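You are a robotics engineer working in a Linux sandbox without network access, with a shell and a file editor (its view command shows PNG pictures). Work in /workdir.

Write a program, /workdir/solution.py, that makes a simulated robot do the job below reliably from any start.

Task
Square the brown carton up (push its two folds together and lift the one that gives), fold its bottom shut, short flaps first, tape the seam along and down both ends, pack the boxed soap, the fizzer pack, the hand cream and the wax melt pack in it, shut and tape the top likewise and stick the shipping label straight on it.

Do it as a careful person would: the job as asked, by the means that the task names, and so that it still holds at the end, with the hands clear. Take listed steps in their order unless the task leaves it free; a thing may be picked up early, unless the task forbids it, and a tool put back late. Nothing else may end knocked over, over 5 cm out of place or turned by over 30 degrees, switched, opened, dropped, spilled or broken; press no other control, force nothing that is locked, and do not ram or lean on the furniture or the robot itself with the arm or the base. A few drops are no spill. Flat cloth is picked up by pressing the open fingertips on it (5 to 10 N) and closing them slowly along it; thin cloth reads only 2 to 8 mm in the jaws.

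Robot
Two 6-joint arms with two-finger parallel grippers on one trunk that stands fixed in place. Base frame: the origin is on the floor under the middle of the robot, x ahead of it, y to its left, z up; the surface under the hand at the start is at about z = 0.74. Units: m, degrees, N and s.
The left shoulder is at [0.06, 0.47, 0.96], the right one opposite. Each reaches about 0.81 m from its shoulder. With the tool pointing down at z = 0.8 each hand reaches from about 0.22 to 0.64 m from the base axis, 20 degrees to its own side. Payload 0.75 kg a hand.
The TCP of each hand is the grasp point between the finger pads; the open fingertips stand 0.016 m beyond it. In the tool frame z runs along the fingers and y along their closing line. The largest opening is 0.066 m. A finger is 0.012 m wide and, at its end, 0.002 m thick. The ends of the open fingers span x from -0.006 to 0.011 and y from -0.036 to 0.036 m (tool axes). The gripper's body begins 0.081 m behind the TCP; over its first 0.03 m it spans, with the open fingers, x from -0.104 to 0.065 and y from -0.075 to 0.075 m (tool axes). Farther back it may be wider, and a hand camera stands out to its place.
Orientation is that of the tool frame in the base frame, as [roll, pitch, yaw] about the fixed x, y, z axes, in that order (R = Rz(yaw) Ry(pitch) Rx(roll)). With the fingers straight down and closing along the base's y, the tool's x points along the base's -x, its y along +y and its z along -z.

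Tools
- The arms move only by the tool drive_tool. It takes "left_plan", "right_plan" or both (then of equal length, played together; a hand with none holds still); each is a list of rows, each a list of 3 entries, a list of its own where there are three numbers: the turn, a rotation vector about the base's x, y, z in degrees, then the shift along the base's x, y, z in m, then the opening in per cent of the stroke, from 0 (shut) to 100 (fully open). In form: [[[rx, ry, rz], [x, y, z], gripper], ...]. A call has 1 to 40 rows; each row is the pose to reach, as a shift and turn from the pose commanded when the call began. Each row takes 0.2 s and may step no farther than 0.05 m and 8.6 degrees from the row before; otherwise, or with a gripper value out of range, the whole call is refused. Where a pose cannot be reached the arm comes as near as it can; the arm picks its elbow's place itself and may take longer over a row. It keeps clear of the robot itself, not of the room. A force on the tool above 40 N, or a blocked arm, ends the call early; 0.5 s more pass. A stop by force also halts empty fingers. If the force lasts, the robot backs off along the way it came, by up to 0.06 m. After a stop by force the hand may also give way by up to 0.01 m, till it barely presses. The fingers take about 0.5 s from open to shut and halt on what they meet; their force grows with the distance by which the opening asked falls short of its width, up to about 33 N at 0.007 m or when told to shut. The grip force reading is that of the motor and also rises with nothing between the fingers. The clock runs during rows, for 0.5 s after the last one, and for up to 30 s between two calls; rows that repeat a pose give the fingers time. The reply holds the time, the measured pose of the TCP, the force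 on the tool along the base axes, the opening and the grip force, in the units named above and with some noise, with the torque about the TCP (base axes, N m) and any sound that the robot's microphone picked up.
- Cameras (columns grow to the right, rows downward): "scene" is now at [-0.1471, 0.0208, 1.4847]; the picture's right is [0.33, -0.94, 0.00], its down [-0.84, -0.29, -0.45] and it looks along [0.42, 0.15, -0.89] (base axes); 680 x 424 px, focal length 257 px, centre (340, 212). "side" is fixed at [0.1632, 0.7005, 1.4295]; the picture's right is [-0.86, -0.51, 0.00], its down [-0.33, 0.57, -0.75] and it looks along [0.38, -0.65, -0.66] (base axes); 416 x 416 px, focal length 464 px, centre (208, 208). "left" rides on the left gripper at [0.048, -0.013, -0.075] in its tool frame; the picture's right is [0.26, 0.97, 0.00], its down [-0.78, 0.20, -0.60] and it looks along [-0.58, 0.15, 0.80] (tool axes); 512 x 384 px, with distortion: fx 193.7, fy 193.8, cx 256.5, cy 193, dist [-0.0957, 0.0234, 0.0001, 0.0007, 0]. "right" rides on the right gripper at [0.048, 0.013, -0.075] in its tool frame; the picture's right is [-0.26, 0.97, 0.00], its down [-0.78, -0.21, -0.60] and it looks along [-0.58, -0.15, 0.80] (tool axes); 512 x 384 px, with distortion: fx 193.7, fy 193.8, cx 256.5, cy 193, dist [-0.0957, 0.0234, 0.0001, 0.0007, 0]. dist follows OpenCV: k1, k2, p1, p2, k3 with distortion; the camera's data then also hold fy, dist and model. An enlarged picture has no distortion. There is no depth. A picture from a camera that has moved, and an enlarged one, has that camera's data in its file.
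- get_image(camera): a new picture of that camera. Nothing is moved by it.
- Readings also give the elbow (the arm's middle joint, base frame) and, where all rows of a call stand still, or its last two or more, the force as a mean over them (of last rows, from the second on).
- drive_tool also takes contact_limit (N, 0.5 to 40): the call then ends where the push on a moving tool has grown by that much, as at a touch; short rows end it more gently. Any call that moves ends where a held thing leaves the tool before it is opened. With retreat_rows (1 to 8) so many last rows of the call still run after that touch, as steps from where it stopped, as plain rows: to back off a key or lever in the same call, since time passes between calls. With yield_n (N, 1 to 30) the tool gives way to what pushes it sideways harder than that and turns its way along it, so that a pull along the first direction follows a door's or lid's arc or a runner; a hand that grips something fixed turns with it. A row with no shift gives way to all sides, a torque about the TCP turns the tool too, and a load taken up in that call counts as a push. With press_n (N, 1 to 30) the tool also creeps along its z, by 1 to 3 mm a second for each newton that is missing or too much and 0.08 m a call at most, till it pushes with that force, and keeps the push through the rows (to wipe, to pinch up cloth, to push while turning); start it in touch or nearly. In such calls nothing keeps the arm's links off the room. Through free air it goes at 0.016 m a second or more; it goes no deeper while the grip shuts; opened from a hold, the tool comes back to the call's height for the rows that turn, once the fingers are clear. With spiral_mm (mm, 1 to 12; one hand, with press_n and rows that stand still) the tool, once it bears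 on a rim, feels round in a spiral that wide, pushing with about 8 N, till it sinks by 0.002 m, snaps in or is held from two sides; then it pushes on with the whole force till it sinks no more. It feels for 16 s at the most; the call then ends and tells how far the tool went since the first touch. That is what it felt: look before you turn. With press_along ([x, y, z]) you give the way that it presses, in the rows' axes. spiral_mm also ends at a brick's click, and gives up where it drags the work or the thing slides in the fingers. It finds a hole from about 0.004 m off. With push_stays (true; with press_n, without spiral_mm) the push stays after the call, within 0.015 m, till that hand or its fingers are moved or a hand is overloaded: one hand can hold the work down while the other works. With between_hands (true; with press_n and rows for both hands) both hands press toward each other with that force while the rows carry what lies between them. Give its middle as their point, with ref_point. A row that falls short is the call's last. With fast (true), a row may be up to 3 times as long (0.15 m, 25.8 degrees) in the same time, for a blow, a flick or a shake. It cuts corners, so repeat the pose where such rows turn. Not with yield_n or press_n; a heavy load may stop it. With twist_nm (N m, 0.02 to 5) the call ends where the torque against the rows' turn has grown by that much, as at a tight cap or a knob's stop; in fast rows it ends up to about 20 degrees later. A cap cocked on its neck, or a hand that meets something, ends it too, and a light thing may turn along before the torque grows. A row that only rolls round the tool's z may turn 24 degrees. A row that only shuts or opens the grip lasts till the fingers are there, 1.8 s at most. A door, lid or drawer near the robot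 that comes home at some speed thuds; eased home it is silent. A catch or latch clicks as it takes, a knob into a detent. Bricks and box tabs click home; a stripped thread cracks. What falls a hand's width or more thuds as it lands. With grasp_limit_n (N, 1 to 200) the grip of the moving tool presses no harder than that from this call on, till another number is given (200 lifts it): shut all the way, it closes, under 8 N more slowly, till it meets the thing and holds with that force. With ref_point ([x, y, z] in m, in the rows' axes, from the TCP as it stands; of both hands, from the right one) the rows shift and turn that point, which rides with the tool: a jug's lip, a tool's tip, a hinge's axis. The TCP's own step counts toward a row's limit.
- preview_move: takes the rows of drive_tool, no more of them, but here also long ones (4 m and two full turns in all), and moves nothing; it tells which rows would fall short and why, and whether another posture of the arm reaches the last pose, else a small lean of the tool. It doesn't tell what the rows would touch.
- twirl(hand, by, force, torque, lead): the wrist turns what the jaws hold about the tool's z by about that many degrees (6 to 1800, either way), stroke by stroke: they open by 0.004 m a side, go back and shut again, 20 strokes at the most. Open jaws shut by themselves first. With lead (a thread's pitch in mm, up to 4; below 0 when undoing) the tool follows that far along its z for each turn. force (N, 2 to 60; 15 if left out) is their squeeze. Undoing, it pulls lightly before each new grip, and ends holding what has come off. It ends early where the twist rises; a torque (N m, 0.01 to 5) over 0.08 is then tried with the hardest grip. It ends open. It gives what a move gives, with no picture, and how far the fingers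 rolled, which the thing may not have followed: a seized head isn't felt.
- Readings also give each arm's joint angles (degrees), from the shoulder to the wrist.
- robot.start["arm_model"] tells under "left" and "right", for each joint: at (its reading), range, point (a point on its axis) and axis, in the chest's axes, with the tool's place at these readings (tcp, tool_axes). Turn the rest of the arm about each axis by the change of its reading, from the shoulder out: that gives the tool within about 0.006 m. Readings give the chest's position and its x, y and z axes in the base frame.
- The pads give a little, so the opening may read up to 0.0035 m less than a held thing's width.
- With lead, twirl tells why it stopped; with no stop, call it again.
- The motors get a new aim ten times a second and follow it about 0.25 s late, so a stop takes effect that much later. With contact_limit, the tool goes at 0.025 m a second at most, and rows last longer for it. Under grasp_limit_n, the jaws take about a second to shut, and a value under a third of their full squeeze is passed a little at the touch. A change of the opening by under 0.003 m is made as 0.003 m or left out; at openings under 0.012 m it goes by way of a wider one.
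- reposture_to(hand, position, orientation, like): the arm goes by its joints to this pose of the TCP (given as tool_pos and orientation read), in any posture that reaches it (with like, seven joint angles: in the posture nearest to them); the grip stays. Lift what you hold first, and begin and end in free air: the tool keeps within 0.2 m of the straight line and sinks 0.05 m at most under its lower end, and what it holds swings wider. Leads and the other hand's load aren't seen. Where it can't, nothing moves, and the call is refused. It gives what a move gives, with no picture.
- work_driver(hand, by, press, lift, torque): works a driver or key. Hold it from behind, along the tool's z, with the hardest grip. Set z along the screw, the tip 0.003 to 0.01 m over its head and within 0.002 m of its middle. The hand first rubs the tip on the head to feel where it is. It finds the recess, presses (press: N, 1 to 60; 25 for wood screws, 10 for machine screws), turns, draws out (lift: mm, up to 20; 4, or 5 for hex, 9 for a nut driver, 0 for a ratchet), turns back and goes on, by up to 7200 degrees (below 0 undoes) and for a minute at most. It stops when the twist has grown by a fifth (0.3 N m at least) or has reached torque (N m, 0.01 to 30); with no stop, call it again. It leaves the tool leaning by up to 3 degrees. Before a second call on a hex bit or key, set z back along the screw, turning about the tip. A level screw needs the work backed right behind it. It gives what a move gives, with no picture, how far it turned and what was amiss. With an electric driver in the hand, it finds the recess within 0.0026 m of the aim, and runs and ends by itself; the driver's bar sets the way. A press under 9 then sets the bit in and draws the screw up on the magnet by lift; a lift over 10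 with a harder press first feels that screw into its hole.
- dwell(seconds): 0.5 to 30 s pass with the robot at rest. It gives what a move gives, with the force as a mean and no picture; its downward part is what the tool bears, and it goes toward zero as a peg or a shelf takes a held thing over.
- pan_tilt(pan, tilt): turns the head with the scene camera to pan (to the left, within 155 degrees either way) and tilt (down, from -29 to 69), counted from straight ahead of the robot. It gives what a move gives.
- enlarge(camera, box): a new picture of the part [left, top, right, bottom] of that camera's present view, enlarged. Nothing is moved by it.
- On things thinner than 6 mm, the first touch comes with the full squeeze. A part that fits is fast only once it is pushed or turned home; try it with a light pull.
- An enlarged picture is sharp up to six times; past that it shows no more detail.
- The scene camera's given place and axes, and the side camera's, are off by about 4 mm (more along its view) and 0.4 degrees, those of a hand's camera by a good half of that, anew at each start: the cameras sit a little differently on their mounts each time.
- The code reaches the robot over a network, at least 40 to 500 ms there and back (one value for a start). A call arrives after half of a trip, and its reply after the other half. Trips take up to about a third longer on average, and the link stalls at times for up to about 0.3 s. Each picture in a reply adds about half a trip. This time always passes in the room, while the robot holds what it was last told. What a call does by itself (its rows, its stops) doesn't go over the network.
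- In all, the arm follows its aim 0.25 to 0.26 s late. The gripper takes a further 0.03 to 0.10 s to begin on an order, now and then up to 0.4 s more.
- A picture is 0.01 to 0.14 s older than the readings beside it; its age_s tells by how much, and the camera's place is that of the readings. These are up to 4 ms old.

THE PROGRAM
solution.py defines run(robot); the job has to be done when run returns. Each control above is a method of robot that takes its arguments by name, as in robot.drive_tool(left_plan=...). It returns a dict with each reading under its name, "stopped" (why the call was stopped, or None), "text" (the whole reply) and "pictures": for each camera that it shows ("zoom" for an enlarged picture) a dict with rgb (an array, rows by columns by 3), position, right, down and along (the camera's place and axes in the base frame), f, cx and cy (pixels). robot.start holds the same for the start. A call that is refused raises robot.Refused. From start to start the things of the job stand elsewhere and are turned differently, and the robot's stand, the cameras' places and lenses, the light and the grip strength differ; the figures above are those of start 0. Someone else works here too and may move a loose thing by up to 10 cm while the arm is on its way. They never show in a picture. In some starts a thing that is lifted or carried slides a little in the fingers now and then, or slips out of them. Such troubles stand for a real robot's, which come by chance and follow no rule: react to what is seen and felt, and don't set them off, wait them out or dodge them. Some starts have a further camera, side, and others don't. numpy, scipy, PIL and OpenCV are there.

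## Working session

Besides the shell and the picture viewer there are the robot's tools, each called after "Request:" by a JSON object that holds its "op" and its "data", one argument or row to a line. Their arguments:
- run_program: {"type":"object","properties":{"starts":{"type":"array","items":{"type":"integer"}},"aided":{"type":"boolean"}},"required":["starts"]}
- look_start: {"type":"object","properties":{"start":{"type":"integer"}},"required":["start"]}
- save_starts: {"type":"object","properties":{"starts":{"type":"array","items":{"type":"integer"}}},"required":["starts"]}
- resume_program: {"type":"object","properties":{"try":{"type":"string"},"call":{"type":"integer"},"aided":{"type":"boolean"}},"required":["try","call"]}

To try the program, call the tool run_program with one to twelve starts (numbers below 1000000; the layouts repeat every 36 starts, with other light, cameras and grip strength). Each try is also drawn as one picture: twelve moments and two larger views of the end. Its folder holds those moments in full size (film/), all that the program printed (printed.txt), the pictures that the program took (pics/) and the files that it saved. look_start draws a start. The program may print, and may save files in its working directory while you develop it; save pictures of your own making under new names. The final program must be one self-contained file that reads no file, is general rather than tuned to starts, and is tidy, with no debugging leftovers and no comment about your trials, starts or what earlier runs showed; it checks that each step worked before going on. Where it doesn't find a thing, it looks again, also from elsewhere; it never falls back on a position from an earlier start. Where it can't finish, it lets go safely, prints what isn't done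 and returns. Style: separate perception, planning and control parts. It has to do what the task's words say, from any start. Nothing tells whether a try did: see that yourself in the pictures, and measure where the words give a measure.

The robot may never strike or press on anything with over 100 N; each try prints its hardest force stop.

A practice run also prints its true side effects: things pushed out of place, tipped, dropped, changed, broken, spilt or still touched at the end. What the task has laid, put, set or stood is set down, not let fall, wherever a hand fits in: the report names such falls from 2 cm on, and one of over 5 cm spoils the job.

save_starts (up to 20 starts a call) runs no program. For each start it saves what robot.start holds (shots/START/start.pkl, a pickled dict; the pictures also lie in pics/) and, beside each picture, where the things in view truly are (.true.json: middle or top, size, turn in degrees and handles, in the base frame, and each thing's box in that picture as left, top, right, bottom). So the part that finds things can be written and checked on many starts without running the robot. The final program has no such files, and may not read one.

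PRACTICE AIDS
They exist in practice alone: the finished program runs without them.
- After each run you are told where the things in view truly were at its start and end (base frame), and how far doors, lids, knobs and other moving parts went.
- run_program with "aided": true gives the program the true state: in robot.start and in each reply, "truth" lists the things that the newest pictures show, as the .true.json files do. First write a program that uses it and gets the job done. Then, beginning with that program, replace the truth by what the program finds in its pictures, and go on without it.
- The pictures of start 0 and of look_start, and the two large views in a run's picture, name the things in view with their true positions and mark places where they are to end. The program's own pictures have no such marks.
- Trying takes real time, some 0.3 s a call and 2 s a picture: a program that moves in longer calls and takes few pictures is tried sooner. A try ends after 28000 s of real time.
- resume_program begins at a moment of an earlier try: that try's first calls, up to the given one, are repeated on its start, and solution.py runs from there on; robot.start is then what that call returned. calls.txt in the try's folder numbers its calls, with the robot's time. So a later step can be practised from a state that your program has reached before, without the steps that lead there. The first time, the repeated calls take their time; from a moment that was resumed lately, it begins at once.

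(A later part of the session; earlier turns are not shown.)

```bash
cd /workdir; cat src/job.py
```

```text
from worker import *

# ======================================================================
# The job, step by step
# ======================================================================

ATTEMPTS, SLIPS = 4, 8  # failures and slips that a step may have
SHORT_WALLS, LONG_WALLS = (0, 1), (2, 3)
GUN_WEIGHT, GUN_MASS_CENTRE = 5.2, np.array([-0.017, -0.014, -0.003])


class Job(Worker):

    def __init__(self, robot):
        super().__init__(robot)
        self.gun_home, self.attempt = None, 0
        self.turning = None  # the carton before and after the turn that it is being given

    @property
    def carton(self):
        return self.things["carton"]

    def steps(self):
        return [("look round", self.look_round),
                ("square the carton up", self.square_up),
                ("stand it bottom up", lambda: self.stand_up(shut=False)),
                ("fold the bottom shut", self.fold_flaps),
                ("tape the bottom", self.tape_seam),
                ("lay the carton down", self.lay_down),
                ("stand it upright", lambda: self.stand_up(shut=True)),
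                ("spread the top flaps", self.spread_flaps),
                ("pack the four things", self.pack_all),
                ("fold the top shut", self.fold_flaps),
                ("tape the top", self.tape_seam),
                ("put the tape gun back", self.return_gun),
                ("stick the label on", self.stick_label)]

    def carry_out(self, name, step):
        """Try a step a few times; tells whether it worked."""
        self.turning, self.attempt, slips = None, 0, 0
        while self.attempt - slips < ATTEMPTS and slips < SLIPS:
            try:
                step()
                return True
            except Exception as trouble:
                print(f"Trying to {name}: {trouble}.")
                self.robot.say("TROUBLE", __import__("traceback").format_exc(limit=-3))
                for _ in range(2):
                        self.back_off()
                        break
                if isinstance(trouble, Spoilt):
                    break
                self.attempt, slips = self.attempt + 1, slips + isinstance(trouble, Slipped)
        return False

    def look_round(self):
        self.calibrate()
        self.seek("carton", find_flat_carton, (0.35, 0.05, TABLE), 0.7)
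        self.gun_home = self.seek("gun", find_gun, (0.62, -0.08, TABLE), 0.6)
        self.seek("label", find_label, (0.38, -0.25, FEEDER_TOP), 0.45)
        for name in PACKS:
            self.seek(name, lambda sights, others: find_pack(name, sights, others, lambda spot: TABLE + BOARD), (0.53, 0.28, TABLE), 0.75)
        front, side = self.look((0.28, 0.07, TABLE), 0.6), self.look((0.45, 0.5, TABLE), 0.5)
        self.bench = Bench(self.things, find_bench_edge(front), functools.partial(find_bare_depth, side))

    # ---- squaring up

    def square_up(self):
        if self.attempt:
            self.inspect_carton(*(self.carton.changed(shear) for shear in (2, 30, 85)), shears=np.arange(2, 125, 3))
            if 70 < self.carton.shear < 110:
                return
        self.slide_carton()
        floors = self.feel_table()
        self.open_carton(floors)
        self.overfold(floors)

    def slide_carton(self):
        """Slide the flat carton to where both hands have room at its folds."""
        wary = 0.005 * self.attempt
        goal, room = plan_opening(self.bench, wary)
        checked((goal, room), "square the carton up", -0.02)
        for allowance in (0.004, 0.004, 0.006, 0.008, 0.01):
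            if min(opening_margins(self.bench, self.carton, wary)) > min(room, ROOM) - allowance and gap(self.carton, goal) < 0.03:
                return
            spots = plan_sliding(self.carton, goal, self.bench.solids("carton"))
            self.drag("carton", functools.partial(sliding, spots=spots), goal, 4)
        raise Failure("the flat carton does not slide to where there is room")

    def feel_table(self):
        """Set the fingertips beside the folds; tells how much higher than TABLE each hand finds the table."""
        flat = self.approach("carton", lambda carton: beside_folds(carton, FEELING_GAP, dict.fromkeys(HANDS, 0.03)))
        self.move_both([beside_folds(flat, FEELING_GAP, dict.fromkeys(HANDS, 0.016))], step=0.01)
        self.settle(*HANDS)
        self.move_both([beside_folds(flat, FEELING_GAP, dict.fromkeys(HANDS, 0.006))], step=0.005)
        heights, floors = dict.fromkeys(HANDS, 0.003), {}
        while len(floors) < 2:
            if min(heights.values()) < -0.009:
                raise Failure("the fingertips do not find the table")
            self.move_both([beside_folds(flat, FEELING_GAP, heights, -2 * Z)], step=0.003, hold=2)
            for hand in set(HANDS) - set(floors):
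                if self.arms.force(hand)[2] > 7:
                    floors[hand] = heights[hand] - self.lag(hand)[2]
                else:
                    heights[hand] -= 0.0015
        if max(floors.values()) > 0.006:
            raise Failure("a hand meets something above the table")
        self.move_both([beside_folds(flat, FEELING_GAP, {"left": floors["left"] + 0.0025, "right": floors["right"] + 0.008})], step=0.003)
        self.settle(*HANDS, tolerance=0.0008)
        self.robot.say("floors", floors)
        return floors

    def meet_folds(self, floors):
        """Set the left fingertips down at their fold, and bring the right ones against the very crease of theirs.

        Tells by how much the right hand had to be aimed higher for that.
        """
        flat, lift = self.carton, 0.0
        self.move("left", [left_stop(flat, floors["left"] + 0.003, push=-flat.axes[:, 0])], step=0.005)
        self.move("left", [left_stop(flat, floors["left"], push=-2 * flat.axes[:, 0] - 6 * Z)], step=0.003, hold=2)
        for _ in range(4):
            self.move("right", [opening(flat, floors, 2, 2, lift)["right"]], step=0.005, hold=2)
            short = self.lag("right")[2] - lift + 0.001
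            self.robot.say("short", short)
            if abs(short) < 0.0015:
                break
            lift += short
            self.move("right", [right_fold(flat, 2, floors["right"] + 0.0028 + lift, FEELING_GAP)], step=0.005)
        return lift

    def open_carton(self, floors):
        """Push the folds together and lift the right one."""
        flat, most = self.carton, min(18 + 4 * self.attempt, 26)
        for stage in ([(2, 12, self.meet_folds(floors))], [(10, 12, 0.003)], [(10, most, 0.003)], [(20, most, 0.004)], [(30, 14, 0.004)],
                      [(45, 11, 0.004)], [(60, 9, 0.004), (70, 8, 0.004), (80, 8, 0.004)]):
            self.move_both([opening(flat, floors, *row) for row in stage], step=0.005, hold=2)
            if norm(self.lag("right")) > 0.025:
                raise Failure("the fold did not give")
        seen = self.inspect_carton(opened(flat, 80), flat, shears=np.arange(2, 100, 3))
        if seen.shear < 65:
            raise Failure("the carton has not opened")
        left = seen.axes[:, 0]
        self.things["carton"] = seen.shifted((lower_crease(flat, 1) - lower_crease(seen, 1)) @ left * left, 0)

    def overfold(self, floors):
        """Bend the creases past square, so that the carton stays open."""
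        tube = tube_from(self.carton)
        left = tube.axes[:, 0]
        self.move("left", [left_stop(self.carton, floors["left"] + 0.002, 0.005), left_stop(self.carton, floors["left"] + 0.009, 0.005)], step=0.004)
        self.move_both([{"left": left_stop(tube, floors["left"] + 0.009, push=-4 * left),
                         "right": right_fold(tube, 80, CARD, push=4 * left - 3 * Z)}], step=0.008, hold=2)
        self.move("right", [overfolding(tube, 82)], step=0.004)
        self.things["carton"] = tube
        self.withdraw("left", 0.015 * left + 0.02 * Z)
        self.park("left")
        self.move("right", [overfolding(tube, angle) for angle in range(84, 136, 3)], step=0.006, hold=10)
        self.move("right", [right_fold(tube, angle, CARD + up) for angle, up in ((130, 0), (120, 0.001), (110, 0.002), (100, 0.004))], step=0.006)
        self.withdraw("right", 0.03 * Z - 0.015 * left)
        if not 70 < self.inspect_carton(tube.changed(shear=85), shears=np.arange(20, 125, 3)).shear < 110:
            raise Failure("the carton does not stay open")

    # ---- turning over

    def stand_up(self, shut):
        """Roll the lying carton onto its far end, by the flap on top of the near one."""
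        self.park("left")
        if self.attempt and self.stands():
            return
        self.review()
        standing = checked(plan_standing(self.bench, shut), "stand the carton up")
        lying = self.approach("carton", lambda carton: {"right": raised(rolling(carton, standing, 0, -0.006, 0.045, 100), 0.06 * Z)})
        self.turning = standing, lying
        self.move("right", [rolling(lying, standing, 0, -0.006, 0.045, 100)])
        self.settle("right")
        self.move("right", [rolling(lying, standing, 0, -0.006, 0, 100)], step=0.01)
        self.move("right", [rolling(lying, standing, 0, -0.006)], hold=4)
        self.robot.say("pinch", self.arms.width("right"))
        self.move("right", [rolling(lying, standing, angle, min(0.018, angle / 800)) for angle in range(5, 91, 5)])
        self.move("right", [rolling(lying, standing, 90, 0.003)], step=0.004)
        self.robot.say("pinch", self.arms.width("right"))
        self.move("right", [rolling(lying, standing, 90, 0.003, 0, 50)], hold=3)
        self.move("right", [rolling(lying, standing, 90, 0, 0.06, 50)])
        if not self.stands():
            raise Failure("the carton still lies on its side")

    def stands(self):
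        """Whether the carton, which was to be turned, stands on an end."""
        return self.inspect_carton(*self.turning or [self.carton], shears=np.arange(60, 121, 3)).axes[2, 2] > 0.7

    def lay_down(self):
        """Take the carton between the hands and tip it onto its side."""
        if self.attempt and not self.stands():
            return
        self.review()
        lying = checked(plan_lying(self.bench), "lay the carton down")
        self.track("carton")
        standing = self.carton
        self.turning = standing, lying
        self.go_both({hand: raised(waypoint, 0.03 * Z) for hand, waypoint in squeezing(standing, 0.03).items()}, WRIST_BEND)
        self.move_both([squeezing(standing, 0.015)], step=0.01)
        self.settle(*HANDS)
        self.move_both([squeezing(standing), squeezing(standing, 0, 9)], step=0.005, hold=2)

        def carry(carried, angle, clear=0.015):
            return squeezing(tipped(standing, lying, carried, angle, clear), 0, 9)

        self.move_both([carry(0, 0)], step=0.004, hold=0)
        self.move_both([carry(part, 0) for part in np.linspace(0.1, 1, 10)] + [carry(1, angle) for angle in range(5, 91, 5)])
        self.move_both([carry(1, 90, 0)], step=0.004)
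        down = tipped(standing, lying, 1, 90, 0)
        self.move_both([squeezing(down), squeezing(down, 0.02)], step=0.006)
        self.move_both([{hand: raised(waypoint, 0.08 * Z) for hand, waypoint in squeezing(down, 0.025).items()}])
        if self.stands():
            raise Failure("the carton still stands")

    # ---- flaps

    def fold_flaps(self):
        if self.attempt:
            for walls, angles in ((LONG_WALLS, np.arange(-90, 92, 3)), (SHORT_WALLS, np.arange(0, 130, 3))):
                self.inspect_carton(self.carton, walls=walls, angles=angles)
        if self.carton.flaps[1, :2].min() < 84 and self.carton.flaps[1, 2:].max() < 15:
            self.fold_short_flaps()
        self.fold_long_flaps()

    def fold_short_flaps(self):
        """Bend the short flaps in past level and hold them there, till they stay down."""
        most = np.full(2, 145.0)
        for enough in (85, 84, 80):
            carton = self.approach("carton", lambda carton: short_flaps(carton, 0, 0, 0.04, 0.11))
            begin = int(max(0, carton.flaps[1, :2].min() - 10))
            self.move_both([short_flaps(carton, angle, off=0.015) for angle in (*range(0, begin, 20), begin)])
            self.settle(*HANDS)
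            self.move_both([short_flaps(carton, np.minimum(angle, most), np.interp(angle, [0, 40], [1, 4]))
                            for angle in np.arange(begin, most.max() + 5, 5)], step=0.006, hold=2)
            self.wait(20)
            self.move_both([short_flaps(carton, angle) for angle in range(140, 74, -10)]
                           + [short_flaps(carton, 75, off=0.06), short_flaps(carton, 20, 0, 0.06, 0.12)], step=0.01)
            rest = self.inspect_carton(carton.changed(90).folded(85, carton.flaps[1, 2]), walls=SHORT_WALLS,
                                       angles=np.arange(0, 130, 3), hands=HANDS).flaps[1, :2]
            if rest.min() >= enough:
                return
            most = np.minimum(most + np.clip(90 - rest, 0, 7), 155)
        raise Failure("the short flaps do not stay down")

    def fold_long_flaps(self):
        begin = int(min(0, self.carton.flaps[1, 2:].min()))
        shift = plan_long_fold(self.carton, begin, self.bench.solids("carton")) * self.carton.axes[:, 0]
        carton = self.approach("carton", lambda carton: round_long_flaps(carton.shifted(shift, 0), begin)[0]).shifted(shift, 0)
        self.move_both(round_long_flaps(carton, begin)[1:])
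        self.settle(*HANDS)
        for angles in (range(begin, 41, 5), range(45, 91, 5)):
            self.move_both([long_flaps(carton, angle, np.interp(angle - begin, [0, 30], [1, 3]) + np.interp(angle, [-30, 30], [0, 3]))
                            for angle in angles], step=0.005)
            self.robot.say("lag", [self.lag(h) for h in HANDS])
            if max(norm(self.lag(hand)) for hand in HANDS) > 0.022:
                raise Failure("the long flaps jam on the short ones")
        self.wait(10)
        self.move_both([long_flaps(carton, angle) for angle in range(85, 29, -10)] + [long_flaps(carton, 30, 0, 0.04, 0.1)], step=0.008)
        if self.inspect_carton(self.carton.folded(90, 48), walls=LONG_WALLS, angles=np.arange(-70, 92, 3)).flaps[1, 2:].min() < 35:
            raise Failure("the long flaps spring back too far")

    def spread_flaps(self):
        """Bend the long top flaps outward, out of the way of the packing hand."""
        carton = self.approach("carton", lambda carton: spreading(carton, 0, 0, 0.012, 0.12))
        self.move_both([spreading(carton, 0, off=0.012)])
        self.settle(*HANDS)
        self.move_both([spreading(carton, angle, np.interp(angle, [0, 30], [1, 5])) for angle in range(0, 106, 5)], step=0.005)
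        self.wait(3)
        self.move_both([spreading(carton, angle) for angle in range(95, 29, -10)] + [spreading(carton, 30, 0, 0.02, 0.12)], step=0.008)
        self.things["carton"] = carton.folded(0, -58)
        self.park("right")
        if self.inspect_carton(self.carton, walls=LONG_WALLS, angles=np.arange(-100, 40, 3)).flaps[1, 2:].max() > -35:
< truncated lines 275-290 >
...e seam and both ends")

    def take_gun(self):
        """Take the gun by its handle, dragging it within reach first."""
        self.review()
        self.track("gun")
        for enough in (0.004, 0.003, 0.001, 0.0, 0.0):
            option, room = plan_gun(gun_options(self.bench, may_drag=False), self.carton)
            if room < enough:
                self.shift_gun(checked(plan_gun(gun_options(self.bench), self.carton), "take the tape gun")[0])
                continue
            tool, tilt, _ = option
            self.go("left", raised(gun_grasp(tool, tilt), 0.05 * Z))
            self.settle("left")
            if self.track("gun", "left") < 0.012:
                break
        else:
            raise Failure("the tape gun cannot be brought within reach")
        tool = self.things["gun"]
        grasp = gun_grasp(tool, tilt)
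        self.move("left", [grasp], step=0.006, hold=2)
        self.move("left", [gun_grasp(tool, tilt, 0)], hold=5, grasp_limit_n=14)
        self.robot.say("gun width", self.arms.width("left"), "tilt", tilt)
        self.feel_gun()
        self.pick_up("left", "gun", usual_hold(), grasp)
        self.hold_gun(usual_hold())
        self.move("left", [raised(grasp, (0.012 + 0.2 * sind(GUN_SWIVEL - tilt)) * Z, 0)], step=0.005, hold=2)
        self.move("left", [(None,)], hold=3, grasp_limit_n=200)
        self.move("left", [raised(grasp, 0.16 * Z - 0.04 * tool.axes[:, 0], 0)], step=0.01, hold=3)
        self.check_gun()

    def push_gun(self):
        """Push the gun along by the end of its handle."""
        way = checked(plan_gun_push(self.things["gun"], self.bench.solids("gun")), "push the tape gun")
        tool = self.approach("gun", lambda tool: {"left": behind_handle(tool, 0.015, 0.05)})
        self.move("left", [behind_handle(tool, 0.015), behind_handle(tool, 0, force=3), behind_handle(tool, -way, force=3)], step=0.007)
        self.move("left", [behind_handle(tool, 0.012 - way), behind_handle(tool, 0.012 - way, 0.05)], step=0.01)
        self.things["gun"] = tool.shifted(way * tool.axes[:, 0], 0)
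        self.track("gun")

    def shift_gun(self, goal):
        """Pinch the knob on the gun's hub with the right hand, and drag the gun to a goal."""
        def plan(tool):
            return plan_stance(tool, goal, self.bench.solids("gun"))

        for _ in range(3):
            if beyond_knob_reach(self.things["gun"]) > 0.004:
                self.push_gun()
        self.park("left")
        stance = checked(plan(self.things["gun"]), "drag the tape gun")
        tool = self.approach("gun", lambda tool: {"right": at_knob(tool, stance, 0.03, opening=75)}, "right")
        offset = roll_offset(self.glance("right"), tool)
        self.robot.say("roll offset", offset * 1000)
        tool = tool.shifted(offset, 0)
        self.move("right", [at_knob(tool, stance, 0.01, opening=75)], step=0.007)
        self.settle("right")
        self.move("right", [at_knob(tool, stance, 0, -4 * Z, 75)], step=0.005, hold=2)
        self.move("right", [at_knob(tool, stance, 0, -3 * Z)], hold=5, grasp_limit_n=30)
        if abs(self.arms.width("right") - KNOB_WIDTH) > 0.005:
            raise Slipped("the tape gun's knob is not between the fingers")
        self.pull(lambda pose, *row: {"right": at_knob(pose, stance, *row)}, tool, goal.shifted(offset, 0), 3)
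        self.move("right", [(self.arms.pose("right")[0], None, None, 0 * Z), (None, None, 75)], hold=3)
        self.withdraw("right", 0.04 * Z)
        self.things["gun"] = goal
        self.track("gun", "right")
        self.park("right")

    def hold_gun(self, held):
        self.held["left"] = "gun", held
        self.arms.load["left"], self.arms.point["left"] = (GUN_WEIGHT, held.at(GUN_MASS_CENTRE)), held.at(ROLLER)

    def feel_gun(self):
        if not 0.015 < self.arms.width("left") < 0.03:
            raise Failure("the tape gun's handle is not between the fingers")

    def check_gun(self):
        self.feel_gun()
        self.check_hold("left", self.glance("left"), np.outer((-5, -2.5, 0, 2.5, 5), Z))
        self.hold_gun(self.held["left"][1])
        t = in_hand(Thing([], np.zeros(3), np.eye(3)), self.held["left"][1].place, self.held["left"][1].axes)  # dev
        self.robot.say("tcp in gun", t.place * 1000, "swivel", np.degrees(np.arctan2(t.axes[0, 2], -t.axes[2, 2])))

    def run_tape(self):
        """Hold the flaps down with the right hand and run the gun up the near wall, along the seam and down the far wall."""
        carton = self.carton

        def stroke(*rows, step=0.003, swing=2):
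            """Tells where the roller has got to, from the seam's middle."""
            self.move("left", [taping(carton, self.held["left"][1], *row) for row in rows], step=step, swing=swing, hold=2)
            self.feel_gun()
            r = (self.carried("left").at(ROLLER) - seam_middle(carton)) @ carton.axes
            self.robot.say("roller", (r * 1000).round(), "F", self.arms.force("left"))
            return r

        def hold(*rows, step):
            self.move("right", [holding_shut(carton, *row) for row in rows], step=step, hold=2)

        self.go("left", taping(carton, self.held["left"][1], 0, 0.08, 85, aside=0.2))
        carton = self.approach("carton", lambda carton: {"right": holding_shut(carton, 0.07, 0.075)})
        hold((0.07, 0.036, 2), (0.07, 0.002, 8), step=0.004)
        hold(*[(0.07, 0.002, 8, twist) for twist in range(5, HOLDING_TWIST + 1, 5)], (0.07, 0.002, 16, HOLDING_TWIST), step=0.03)
        carton = self.inspect_carton(carton.folded(90, 90))
        stroke((-0.08, 0.075, 90, (0, 0), 0, 0.16), (-0.145, 0.055, 90, (0, 0), 0, 0.05), (-0.145, 0.025, 90), (-0.145, -0.05, 90), step=0.015, swing=4)
        self.settle("left")
        self.check_gun()
        wall = HALF_LENGTH + ROLLER_RADIUS
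        stroke((-wall, -0.057, 90), (-wall, -0.057, 90, (9, 0)), (-wall, -0.002, 90, (9, 1)))
        for up in np.arange(0.013, 0.03, 0.004):
            if stroke((-wall, up, 90, (9, 1)))[2] > 0.009:
                if stroke((-0.112, up + 0.002, 90, (5, -1)), (-0.1, 0.015, 90, (3, -8)), (-0.085, 0.015, 90, (2, -11)))[0] > -0.096:
                    break
        else:
            raise Failure("the tape gun's roller does not get over the carton's edge")
        stroke((-0.065, 0.015, 90, (2, -11)))
        hold(*[(0.07, up, 0, HOLDING_TWIST) for up in (0.004, 0.024)], (0.07, 0.054, 0, 45, -0.12), (-0.03, 0.084, 0, 30, -0.17), step=0.01)
        stroke((0, 0.015, 65, (2, -10)), (0.08, 0.015, 40, (2, -9)))
        self.track("carton")
        carton = self.carton
        hold((-0.06, 0.034), step=0.03)
        hold((-0.06, 0.002, 16), step=0.005)
        stroke((0.1, 0.015, 27, (2, -8), -1), (0.12, 0.015, 27, (1, -5), -1), (0.14, 0.011, 28, (0, -1)))
        for depth in (-0.014, -0.025):
            if stroke((0.143, depth, 30), (wall, depth, 31, (-3, -1)), (wall, depth + 0.003, 33, (-7, -1), 1))[0] > wall - 0.022:
                break
            stroke((0.143, 0.015, 28))
        stroke((wall, -0.052, 33, (-8, -2), 1))
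        stroke((wall, -0.052, 45, (-7, -1), 1), (wall, -0.052, 58, (-6, 0), 1))
        stroke((0.16, -0.047, 58, (0, 0), 1), (0.2, 0.055, 58, (0, 0), 1), step=0.006)
        self.withdraw("right", 0.05 * Z)
        self.park("right")

    def is_taped(self):
        carton = self.carton
        far_wall = carton.at(np.array([HALF_LENGTH, 0, 0.03]))
        sights = [self.look_from("left", far_wall, carton.axes[:, 0]), self.look(carton.place, 0.4)]
        carton = self.things["carton"] = find_carton(sights[1:], self.round_about("carton"), [carton]) or carton
        cover = tape_cover(sights, carton, [])
        self.robot.say("tape", cover)
        return not (cover < 0.6).any()

    def return_gun(self):
        self.track("gun")
        home = nearer("right", self.gun_home, beyond_knob_reach(self.gun_home))
        for _ in range(2):
            if gap(self.things["gun"], home) > 0.025:
                self.shift_gun(home)
        if gap(self.things["gun"], self.gun_home) > 0.06:
            raise Failure("the tape gun is not back in its place")

    # ---- packing

    def pack_all(self):
        self.park("right")
        self.review()
        for name in sorted(set(PACKS) - self.packed, key=lambda name: norm(self.things[name].place - shoulder("left"))):
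            self.take_pack(name)
            self.place_pack(name)
        for name in PACKS:
            del self.things[name]

    def take_pack(self, name):
        def plan(item):
            return plan_pack_grasp(item, self.bench.solids(name, "board"))

        if plan(self.things[name])[1] < 0.003:
            goal = checked(plan_pack_drag(self.things[name], self.bench.solids(name, "board")), f"pull the {name} nearer")
            self.drag(name, dragging, goal, 4, "left")
        item = self.approach(name, lambda item: {"left": drawn_up(checked(plan(item), f"take the {name}")[0], 0.04)}, "left")
        grasp, held = checked(plan(item), f"take the {name}")
        self.move("left", [drawn_up(grasp, 0.022)], step=0.008)
        self.settle("left")
        self.move("left", [grasp], step=0.005)
        if self.lag("left")[2] < -0.009:
            raise Failure(f"the fingers have come down on the {name}")
        self.move("left", [raised(grasp, 0 * Z, 0)], hold=6, grasp_limit_n=12)
        self.robot.say("pack width", self.arms.width("left"))
        self.feel_pack(name, held)
        self.pick_up("left", name, held, grasp)
        self.move("left", [raised(grasp, 0.05 * Z, 0)], step=0.012)

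    def feel_pack(self, name, held):
        if abs(self.arms.width("left") - gripped_width(held)) > 0.009:
            raise Failure(f"the {name} is not between the fingers")

    def place_pack(self, name):
        def plan():
            packed = all_blocks(self.things[other] for other in self.packed)
            way, item = checked(plan_pack_place(name, self.held["left"][1], self.carton, packed), f"put the {name} in")
            return [raised(waypoint, 0 * Z, 0) for waypoint in way], item, way

        self.go("left", plan()[0][0])
        self.settle("left")
        self.feel_pack(name, self.held["left"][1])
        self.check_hold("left", self.glance("left"), (0 * Z, 9 * X, -9 * X, 9 * Z, -9 * Z), lasting=True)
        self.track("carton")
        way_in, item, way_out = plan()
        self.move("left", way_in[:-1], step=0.015)
        self.set_down("left", way_in[-1])
        self.move("left", [(None, None, way_out[-1][2], 0 * Z)], hold=3)
        self.give_up("left", item)
        self.move("left", way_out[-2::-1], step=0.015)
        sights = [self.glance("left"), self.look(self.carton.place, 0.4)]
        self.things[name] = best_fit([search(sights, item, 0.03, 30, self.round_about(name))], 0.4)
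        if self.things[name] is None:
            self.things[name] = item
            raise Failure(f"the {name} is not seen in the carton")
        self.robot.say("packed off", (self.things[name].place - item.place) @ self.carton.axes * 1000)
        self.packed.add(name)

    # ---- the label

    def stick_label(self):
        self.park("left")
        self.track("carton")
        if not self.held["right"]:
            self.make_room_for_label()
            self.take_label()
        self.lay_label()
        self.park(*HANDS)
        stuck = best_fit([search([self.look(self.things["label"].place, 0.3)], self.things["label"], 0.04, 30)], THING_SEEN)
        self.robot.say("label", stuck and ((stuck.place - self.things["label"].place) @ self.carton.axes * 1000, stuck.yaw - self.carton.yaw))
        if stuck is None or abs(wrap(stuck.yaw - self.carton.yaw, 180)) > 6:
            raise Spoilt("the label does not lie straight on the carton")

    def make_room_for_label(self):
        for _ in range(2):
            goal = checked(plan_labelling(self.bench), "lay the label on")
            if gap(goal, self.carton) > 0.001:
                self.drag("carton", dragging, goal, 7)
                self.park("left")

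    def take_label(self):
        """Pinch the label's overhanging corner and peel it off the feeder."""
        def plan(sheet):
            return checked(plan_label_pinch(sheet, self.carton, self.bench.solids("carton", "label")), "take the label", -0.003)

        def hovering(sheet):
            held, peel = plan(sheet)
            return {"right": label_pinch(sheet, held, 70, 0.035, peel)}

        sheet = self.approach("label", hovering, "right")
        held, peel = plan(sheet)
        pinch = label_pinch(sheet, held, 70, 0, peel)
        self.move("right", [raised(pinch, -0.004 * Z)], step=0.005)
        self.settle("right")
        self.move("right", [raised(pinch, 0 * Z, 0)], hold=4, grasp_limit_n=200)
        self.pick_up("right", "label", held, pinch)
        self.move("right", [raised(pinch, 0.02 * Z, 0)], step=0.003)
        self.move("right", [raised(label_pinch(sheet, held), 0.085 * Z)], step=0.004)

    def lay_label(self):
        """Lower the label till its free end lies on the carton, press that on, slip the fingers out and press the rest."""
        def plan():
            return checked(plan_label_place(self.held["right"][1], self.carton, self.bench.solids("carton")), "lay the label on")

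        def pinching(*row):
            return label_laying(goal, self.held["right"][1], *row)

        def press(*places):
            self.move("left", [label_pressing(goal, along, *row) for along in places
                               for row in ((0.015,), (0.003,), (0, 8), (0, 8), (0.003,), (0.015,))][:-2], step=0.005, hold=2)

        for _ in range(4):
            goal = plan()
            self.go("right", pinching(0.065))
            self.settle("right")
            slid = self.check_hold("right", self.look(self.carried("right").place, 0.25))
            self.robot.say("label slid", slid)
            if max(slid, self.track("carton")) < 0.008:
                break
        goal = plan()
        self.move("right", [pinching(0.06), pinching(0.025), pinching(0.009)], step=0.003)
        away = [pinching(0.013, 20), pinching(0.013, 20, LABEL_SLIP), pinching(0.05, 20, LABEL_SLIP + 0.005), pinching(0.07, 20, 0.1)]
        self.give_up("right", goal)
        self.go("left", label_pressing(goal, 0.038, 0.06))
        self.settle("left")
        press(0.042, 0.015)
        self.move("right", away[:1], hold=3)
        self.move("right", away[1:2], step=0.003)
        self.move("right", away[2:], step=0.01)
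        self.withdraw("left", 0.015 * Z)
        press(-0.005, -0.038)
        self.withdraw("left", 0.05 * Z)


def run(robot):
    job = Job(robot)
    steps = job.steps()
    undone = [name for name, _ in steps]
    for name, step in steps:
        if job.carry_out(name, step):
            undone.remove(name)
        elif step != job.return_gun:
            break
    print("Not done: " + "; ".join(undone) + "." if undone else "The carton is packed, taped and labelled.")
```

```bash
cd /workdir; sed -n 272,292p src/job.py; echo ------; cat src/routes.py
```

```text
        self.things["carton"] = carton.folded(0, -58)
        self.park("right")
        if self.inspect_carton(self.carton, walls=LONG_WALLS, angles=np.arange(-100, 40, 3)).flaps[1, 2:].max() > -35:
            raise Failure("the long flaps are still in the way")

    # ---- taping

    def tape_seam(self):
        self.park("right")
        if self.attempt:
            self.inspect_carton(self.carton.folded(90, 48), self.carton.folded(90, 90))
            if self.carton.flaps[1, 2] > 85 and not self.held["left"] and self.is_taped():
                return
        if not self.held["left"]:
            self.take_gun()
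        self.run_tape()
        self.put_back("left")
        if not self.is_taped():
            raise Failure("the tape does not cover the seam and both ends")

    def take_gun(self):
------
from things import *

# ======================================================================
# Planning: the poses of the hands for each kind of work
#
# A waypoint is (position, axes, opening in per cent, push in N); a route is {hand: [waypoints]}.
# ======================================================================

TIP = np.array([0.0025, 0.0, 0.016])  # the end of the shut fingers, in tool axes
TIP_CORNER = np.array([0.011, 0.0, 0.016])
PAD = np.array([0.0025, 0.0, 0.009])
STROKE = 0.066
FEELING_GAP = 0.008  # between the fingertips and the flat carton's folds, while they feel for the table
HALF_LENGTH, HALF_WIDTH = LENGTH / 2 + CARD, WIDTH / 2 + CARD


def tilted(direction, tilt):
    """Fingers that lean from straight down toward a direction and close across it; the camera is behind."""
    return frame_zx(direction * sind(tilt) - Z * cosd(tilt), -direction * cosd(tilt) - Z * sind(tilt))


def edgewise(direction, tilt, camera_side=-X):
    """Fingers that lean toward a direction and close along it."""
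    across = np.cross(direction, Z)
    return frame_zx(direction * sind(tilt) - Z * cosd(tilt), across * np.sign(across @ camera_side))


def touch(point, axes, opening=0, push=0 * Z, tip=TIP):
    return point - axes @ tip, axes, opening, push


def raised(waypoint, shift, opening=None):
    return waypoint[0] + shift, waypoint[1], waypoint[2] if opening is None else opening, 0 * Z


def route_of(rows):
    """The route through rows {hand: waypoint}."""
    return {hand: [row[hand] for row in rows] for hand in rows[0]}


def between(first, second, part):
    """A thing part of its way from one pose on the table to another."""
    return first.shifted(part * (second.place - first.place), part * wrap(second.yaw - first.yaw))


def nearer(hand, thing, distance, swing=0.0):
    """A thing shifted toward the shoulder of a hand, or at an angle to that."""
    return thing.shifted(distance * rot_z(swing) @ unit(on_table(shoulder(hand)) - on_table(thing.place)), 0)


def dragged(start, goal, force, parts):
    """Poses and pushes with which a thing is pressed on and dragged over parts of its way from one pose to another."""
    way = goal.place - start.place
    return [(between(start, goal, part), force * (min(part * 3, 0.3) * way / max(norm(way), 0.02) - Z)) for part in parts]


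def dragging(item, height=0.0, push=0 * Z):
    """The left hand's fingertips on top of a pack, to drag it."""
    outward = on_table(item.place) - on_table(shoulder("left"))
    point = np.r_[item.place[:2], item.blocks()[0].skin(1)[:, 2].max() + height]
    return {"left": touch(point, tilted(unit(outward), np.interp(norm(outward), [0.55, 0.72, 0.75], [15, 46, 53])), 30, push, TIP_CORNER)}


def in_hand(thing, p, R):
    """A thing in the axes of a tool."""
    return thing.moved(R.T @ (thing.place - p), R.T @ thing.axes)


def on_table(point):
    return np.array([point[0], point[1], TABLE])


# ---- squaring the carton up

def sliding(flat, height=0.0, push=0 * Z, spots=None):
    """Both hands on top of the flat carton; a hand's spot is how far it is to its side of the middle, and ahead of that."""
    row = {}
    for hand, tilt, top in (("left", 10, 0.008), ("right", 25, 0.01)):
        outward, (aside, ahead) = SIDE[hand] * flat.axes[:, 0], spots[hand]
        rise = top + height + WIDTH * sind(flat.shear - 2) * (height > 0.02)  # over a carton that is half open
        point = on_table(flat.place) + aside * outward + ahead * flat.axes[:, 2] + rise * Z
        row[hand] = touch(point, tilted(-outward, tilt), 0, push)
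    return row


def lower_crease(carton, side):
    """The point of the table under the middle of the left (1) or right (-1) end of a lying carton's lower wall."""
    return on_table(carton.place) + (side * LENGTH / 2 + WIDTH / 2 * cosd(carton.shear)) * carton.axes[:, 0]


def left_stop(carton, height, off=0.0, push=0 * Z):
    """The left hand as a stop for the left fold."""
    left = carton.axes[:, 0]
    point = lower_crease(carton, 1) + off * left + height * Z
    return touch(point, edgewise(-left, 32), 0, push, np.array([0.0015, -0.002, 0.016]))


def right_fold(carton, angle, height, off=0.0, push=0 * Z):
    """The right hand with its leading finger in the right fold, when the wall under that stands at an angle."""
    left = carton.axes[:, 0]
    point = lower_crease(carton, -1) + (WIDTH + off) * (sind(angle) * Z - cosd(angle) * left) + height * Z
    axes = edgewise(left, np.interp(angle, [20, 80, 135], [12, 22, 36]))
    return touch(point, axes, 100, push, np.array([0.0015, -STROKE / 2, 0.016]))


def beside_folds(flat, off, heights, push=0 * Z):
    return {"left": left_stop(flat, heights["left"], off, push), "right": right_fold(flat, 0, heights["right"], off, push)}


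def opening(flat, floors, angle, force, lift):
    """The folds pushed together; floors is how much higher than TABLE each hand has felt the table."""
    left = flat.axes[:, 0]
    diagonal = unit(WIDTH * sind(angle) * Z - (LENGTH + WIDTH * cosd(angle)) * left)
    return {"left": left_stop(flat, floors["left"] + 0.0005, push=force * (diagonal @ left) * left - 3 * Z),
            "right": right_fold(flat, angle, floors["right"] + 0.0028 + lift, push=-force * diagonal)}


def overfolding(tube, angle):
    """The right hand bending the opened carton past square, while it holds it down."""
    down, along = np.interp(angle, [80, 100, 115, 135], [13, 13, 9, 6]), np.interp(angle, [80, 100, 120, 135], [3, 2, 0, -1])
    return right_fold(tube, angle, CARD, push=along * tube.axes[:, 0] - down * Z)


# ---- turning the carton over

def rolled(lying, standing, angle, clear=0.0):
    """The carton on its way from lying to standing, as its near end is raised by an angle."""
    axes = rot_z(np.interp(angle, [35, 85], [lying.yaw, standing.yaw]) - 90) @ rot_y(angle) @ np.column_stack([Y, Z, X])
    place = lying.place + (standing.place - lying.place) * np.clip((angle - 20) / 70, 0, 1) + 0.015 * sind(2 * angle) * X
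    place[2] = TABLE + clear + (standing.place[2] - TABLE) * sind(angle) + HALF_WIDTH * cosd(angle)
    return lying.moved(place, axes)


def rolling(lying, standing, angle, clear=0.0, back=0.0, opening=0):
    """The right hand pinching the flap on top of the carton's near end."""
    carton = rolled(lying, standing, angle, clear)
    hinge = carton.at(np.array([0, HALF_WIDTH - CARD / 2, -LONG_HINGE]))
    left = carton.axes[:, 0]
    inward = turn(left, max(0, 12 - angle)) @ carton.axes[:, 2]
    fingers = cosd(25) * inward + sind(25) * left
    return hinge - 0.0635 * inward - back * fingers, frame_zx(fingers, -left), opening, 0 * Z


def tipped(standing, lying, carried, angle, clear):
    """The carton carried part of its way to where it is to lie, and tipped away from the robot by an angle."""
    carton = between(standing, lying, carried)
    height = TABLE + clear + (LONG_HINGE + FLAP) * cosd(angle) + HALF_WIDTH * sind(angle)
    return carton.moved(np.r_[carton.place[:2], height], turn(carton.axes[:, 0], angle) @ carton.axes)


def squeezing(carton, off=0.0, force=0.0):
    """Both hands square on the short walls of a carton that stands or is being tipped."""
    row, up = {}, carton.axes[:, 2]
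    tilt = np.interp(up[2], [0.7, 1], [0, 8])
    for hand in HANDS:
        inward = -SIDE[hand] * carton.axes[:, 0]
        point = carton.at(np.array([0, 0.04, 0.032])) - (HALF_LENGTH + off) * inward
        row[hand] = touch(point, frame_zx(inward * cosd(tilt) - up * sind(tilt), -up), 70, force * inward)
    return row


# ---- flaps

def on_flap(hinge, onward, angle, radius, off, force, axes):
    """A fingertip on the back of a flap that has been turned from upright toward a direction."""
    along, back = sind(angle) * onward + cosd(angle) * Z, sind(angle) * Z - cosd(angle) * onward
    return touch(hinge + radius * along + (0.003 + off) * back, axes, 0, -force * back)


def short_flaps(carton, angles, force=0.0, off=0.0, radius=None):
    """Each hand on the short flap of its side, at one angle for both or at an angle for each."""
    left, away, row = carton.axes[:, 0], -carton.axes[:, 1], {}
    for hand, angle in zip(HANDS, np.broadcast_to(angles, 2)):
        inward, tilt = -SIDE[hand] * left, np.interp(angle, [0, 90, 120, 140, 155], [27, 22, 18, 9, 1])
        axes = turn(left, -np.interp(angle, [0, 90], [5, 12])) @ edgewise(inward, tilt, -away)
        hinge = carton.place + SHORT_HINGE * Z + 0.022 * away - (HALF_LENGTH - CARD / 2) * inward
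        row[hand] = on_flap(hinge, inward, angle, radius or np.interp(angle, [40, 110], [0.055, 0.042]), off, force, axes)
    return row


def long_flaps(carton, angle, force=0.0, off=0.0, radius=0.055):
    left, away, row = carton.axes[:, 0], -carton.axes[:, 1], {}
    for hand in HANDS:
        inward = SIDE[hand] * away
        axes = turn(np.cross(inward, Z), np.interp(angle, [-70, 0, 90], [56, 25, 8])) @ tilted(-SIDE[hand] * left, 35)
        hinge = carton.place + LONG_HINGE * Z - (HALF_WIDTH - CARD / 2) * inward
        row[hand] = on_flap(hinge, inward, angle, radius, off, force, axes @ rot_z(180 * (hand == "left")))
    return row


def round_long_flaps(carton, angle):
    """The way from above to behind the long flaps, which stand at an angle."""
    return [long_flaps(carton, 0, 0, 0.03 - angle * 0.0016, 0.13), long_flaps(carton, angle, 0, 0.03 + angle * 0.0003, 0.097),
            long_flaps(carton, angle, off=0.015 - angle * 0.0002)]


def spreading(carton, angle, force=0.0, off=0.0, radius=0.055):
    """Both hands bending the long flaps outward."""
    left, away, row = carton.axes[:, 0], -carton.axes[:, 1], {}
    for hand in HANDS:
        outward = -SIDE[hand] * away
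        axes = turn(np.cross(outward, Z), 5) @ tilted(-SIDE[hand] * left, np.interp(angle, [0, 60], [48, 30]))
        hinge = carton.place + LONG_HINGE * Z + (HALF_WIDTH - CARD / 2) * outward
        row[hand] = on_flap(hinge, outward, angle, radius, off, force, axes)
    return row


# ---- the tape gun

def at_knob(tool, stance, height=0.0, push=0 * Z, opening=0):
    """The right hand's fingertips at the knob on the gun's hub; stance is their bearing on the gun and their tilt."""
    bearing, tilt = stance
    return touch(tool.at((HUB_TOP + height) * Z), tilted(tool.axes @ rot_z(bearing) @ X, tilt), opening, push, TIP_CORNER)


def behind_handle(tool, off, height=0.0, force=0.0):
    """The left hand's shut fingertips behind the end of the gun's handle."""
    point = tool.at(np.array([HANDLE_END - off, HANDLE_Y, height]))
    outward = unit(on_table(point) - on_table(shoulder("left")))
    return touch(point, tilted(rot_z(-10) @ outward, 50), 0, force * tool.axes[:, 0])


def gun_grasp(tool, tilt, opening=75):
    return tool.at(np.array([-0.085, HANDLE_Y, -0.002])), tool.axes @ tilted(X, tilt) @ rot_z(180), opening, 0 * Z


def seam_middle(carton):
    return carton.place + (LONG_HINGE + CARD / 2) * Z


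def taping(carton, held, along, up, pitch, push=(0, 0), play=0, aside=0.0):
    """The left hand with the gun, whose pose in the hand is held; its roller is placed from the seam's middle.

    push is along the seam and upward; play is the side to which the load turns the gun in the fingers.
    """
    onward, left = carton.axes[:, 0], carton.axes[:, 1]
    nose = -cosd(pitch) * onward - sind(pitch) * Z
    axes = np.column_stack([nose, np.cross(left, nose), left]) @ held.axes.T
    roller = seam_middle(carton) + along * onward + up * Z + aside * left
    return roller - axes @ held.at(ROLLER), turn(left, 5.5 * play) @ axes, 0, push[0] * onward + push[1] * Z


HOLDING_TWIST = 55  # that takes the right arm out of the left one's way


def holding_shut(carton, along, up, force=0.0, twist=0.0, aside=0.0):
    """The right hand's open fingers on both long flaps."""
    point = seam_middle(carton) + along * carton.axes[:, 0] + up * Z + aside * carton.axes[:, 1]
    return touch(point, rot_z(twist) @ tilted(carton.axes[:, 0], max(35, 12 + twist / 2)), 100, -force * Z, TIP_CORNER)


# ---- the packs and the label

PACK_PLACES = {"boxed soap": (-0.048, -0.033), "fizzer pack": (-0.012, 0.036), "hand cream": (0.048, -0.038),
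               "wax melt pack": (0.068, 0.024)}  # along and across the carton; the tallest is clear of the short flaps' swing


def pack_grasp(item, across, sense, tilt, lean=0.0, twist=0.0):
    """The left hand's fingers round the top of a pack, closing along its axis number across."""
    size = 2 * item.parts[0].half
    along = sense * unit(np.cross(item.axes[:, across], Z))
    axes = rot_z(twist) @ turn(along, lean) @ tilted(along, tilt)
    point = item.place + (np.abs(item.axes[2]) @ size / 2 - 0.009) * Z - 0.008 * along
    return touch(point, axes, min(100, (size[across] + 0.018) / STROKE * 100), tip=PAD)


def gripped_width(held):
    return 2 * np.abs(held.axes[1]) @ held.parts[0].half


def releasing(held):
    """The opening that lets a held pack go."""
    return min(100, (2 * held.parts[0].half[np.abs(held.axes[1]).argmax()] + 0.012) / STROKE * 100)


def drawn_up(grasp, distance):
    """A waypoint above a grasp, in the plane of the pads."""
    closing = grasp[1][:, 1]
    return raised(grasp, distance * unit(Z - closing[2] * closing))


def packing(name, held, carton, stance):
    """The left hand's way down into the carton with a held pack, and the pack as it then rests.

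    stance is a shift of its place toward the short and the long wall, the hand's lean away from the long wall, and its pitch.
    """
    (end, side), (onward, outward, lean, pitch) = PACK_PLACES[name], stance
    along, aside = np.sign(end) * carton.axes[:, 0], np.sign(side) * carton.axes[:, 1]
    across = held.axes[:, np.abs(held.axes[1]).argmax()]
    across, longest = across * np.sign(across[1]), held.axes[:, 0] * np.sign(0.3 * held.axes[2, 0] - held.axes[0, 0])
    flat = np.column_stack([along, np.cross(Z, along), Z]) @ np.column_stack([longest, across, np.cross(longest, across)]).T
    cock = np.degrees(np.arcsin(flat[2, 1] * np.sign(flat[:, 1] @ aside)))
    R = turn(np.cross(aside, Z), lean - cock) @ turn(np.cross(Z, along), pitch) @ flat
    floor = carton.at(np.array([end, side, CARD / 2 - SHORT_HINGE])) + onward * along + outward * aside

    def resting(axes):
        return held.moved(floor + np.abs((axes @ held.axes)[2]) @ held.parts[0].half * Z, axes @ held.axes)

    p, inward = resting(R).place - R @ held.place, on_table(carton.place) - on_table(floor)
    way = [within_reach("left", p + 0.2 * Z + 0.45 * inward, R, 0.005), p + 0.08 * Z + 0.25 * inward, p + 0.03 * Z, p]
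    return [(point, R, releasing(held), 0 * Z) for point in way], resting(flat)


LABEL_PINCH, LABEL_BEND = np.array([-0.049, -0.031, 0.0]), np.array([-0.025, 0.0, 0.0])
LABEL_SLIP = 0.03  # the way back that takes the fingers off the label


def label_hold(bearing):
    """How the label sits in fingers that pinch its near right corner from a bearing."""
    return in_hand(drooping_label(np.zeros(3), np.eye(3)), LABEL_PINCH, frame_zx(rot_z(bearing) @ X, -X))


def label_pinch(sheet, held, opening=0, back=0.0, peel=0.0):
    """The right hand's fingers above and below the label, whose near end they bend up by the angle peel."""
    bent = sheet.axes @ rot_y(peel)
    level = bent @ held.axes.T
    axes = turn(np.cross(bent[:, 2], level[:, 2]), 7) @ level
    return sheet.at(LABEL_BEND) - bent @ LABEL_BEND - level @ held.place - back * axes[:, 2], axes, opening, 0 * Z


def label_goal(carton, along):
    return label(seam_middle(carton) + along * carton.axes[:, 0] - 0.0375 * carton.axes[:, 1], carton.axes)


def label_laying(goal, held, up, opening=0, back=0.0):
    """The right hand with the label at a height over its goal; higher up it leads a little, since the label droops."""
    return raised(label_pinch(goal, held, opening, back), up * Z + 0.003 * (up > 0.02) * goal.axes[:, 0])


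def label_pressing(sheet, along, up=0.0, force=0.0, aside=0.0):
    axes = tilted(-unit(sheet.axes[:, 0] + sheet.axes[:, 1]), 25)
    return touch(sheet.at(np.array([along, aside, up])), axes, 0, -force * Z, TIP_CORNER)
```

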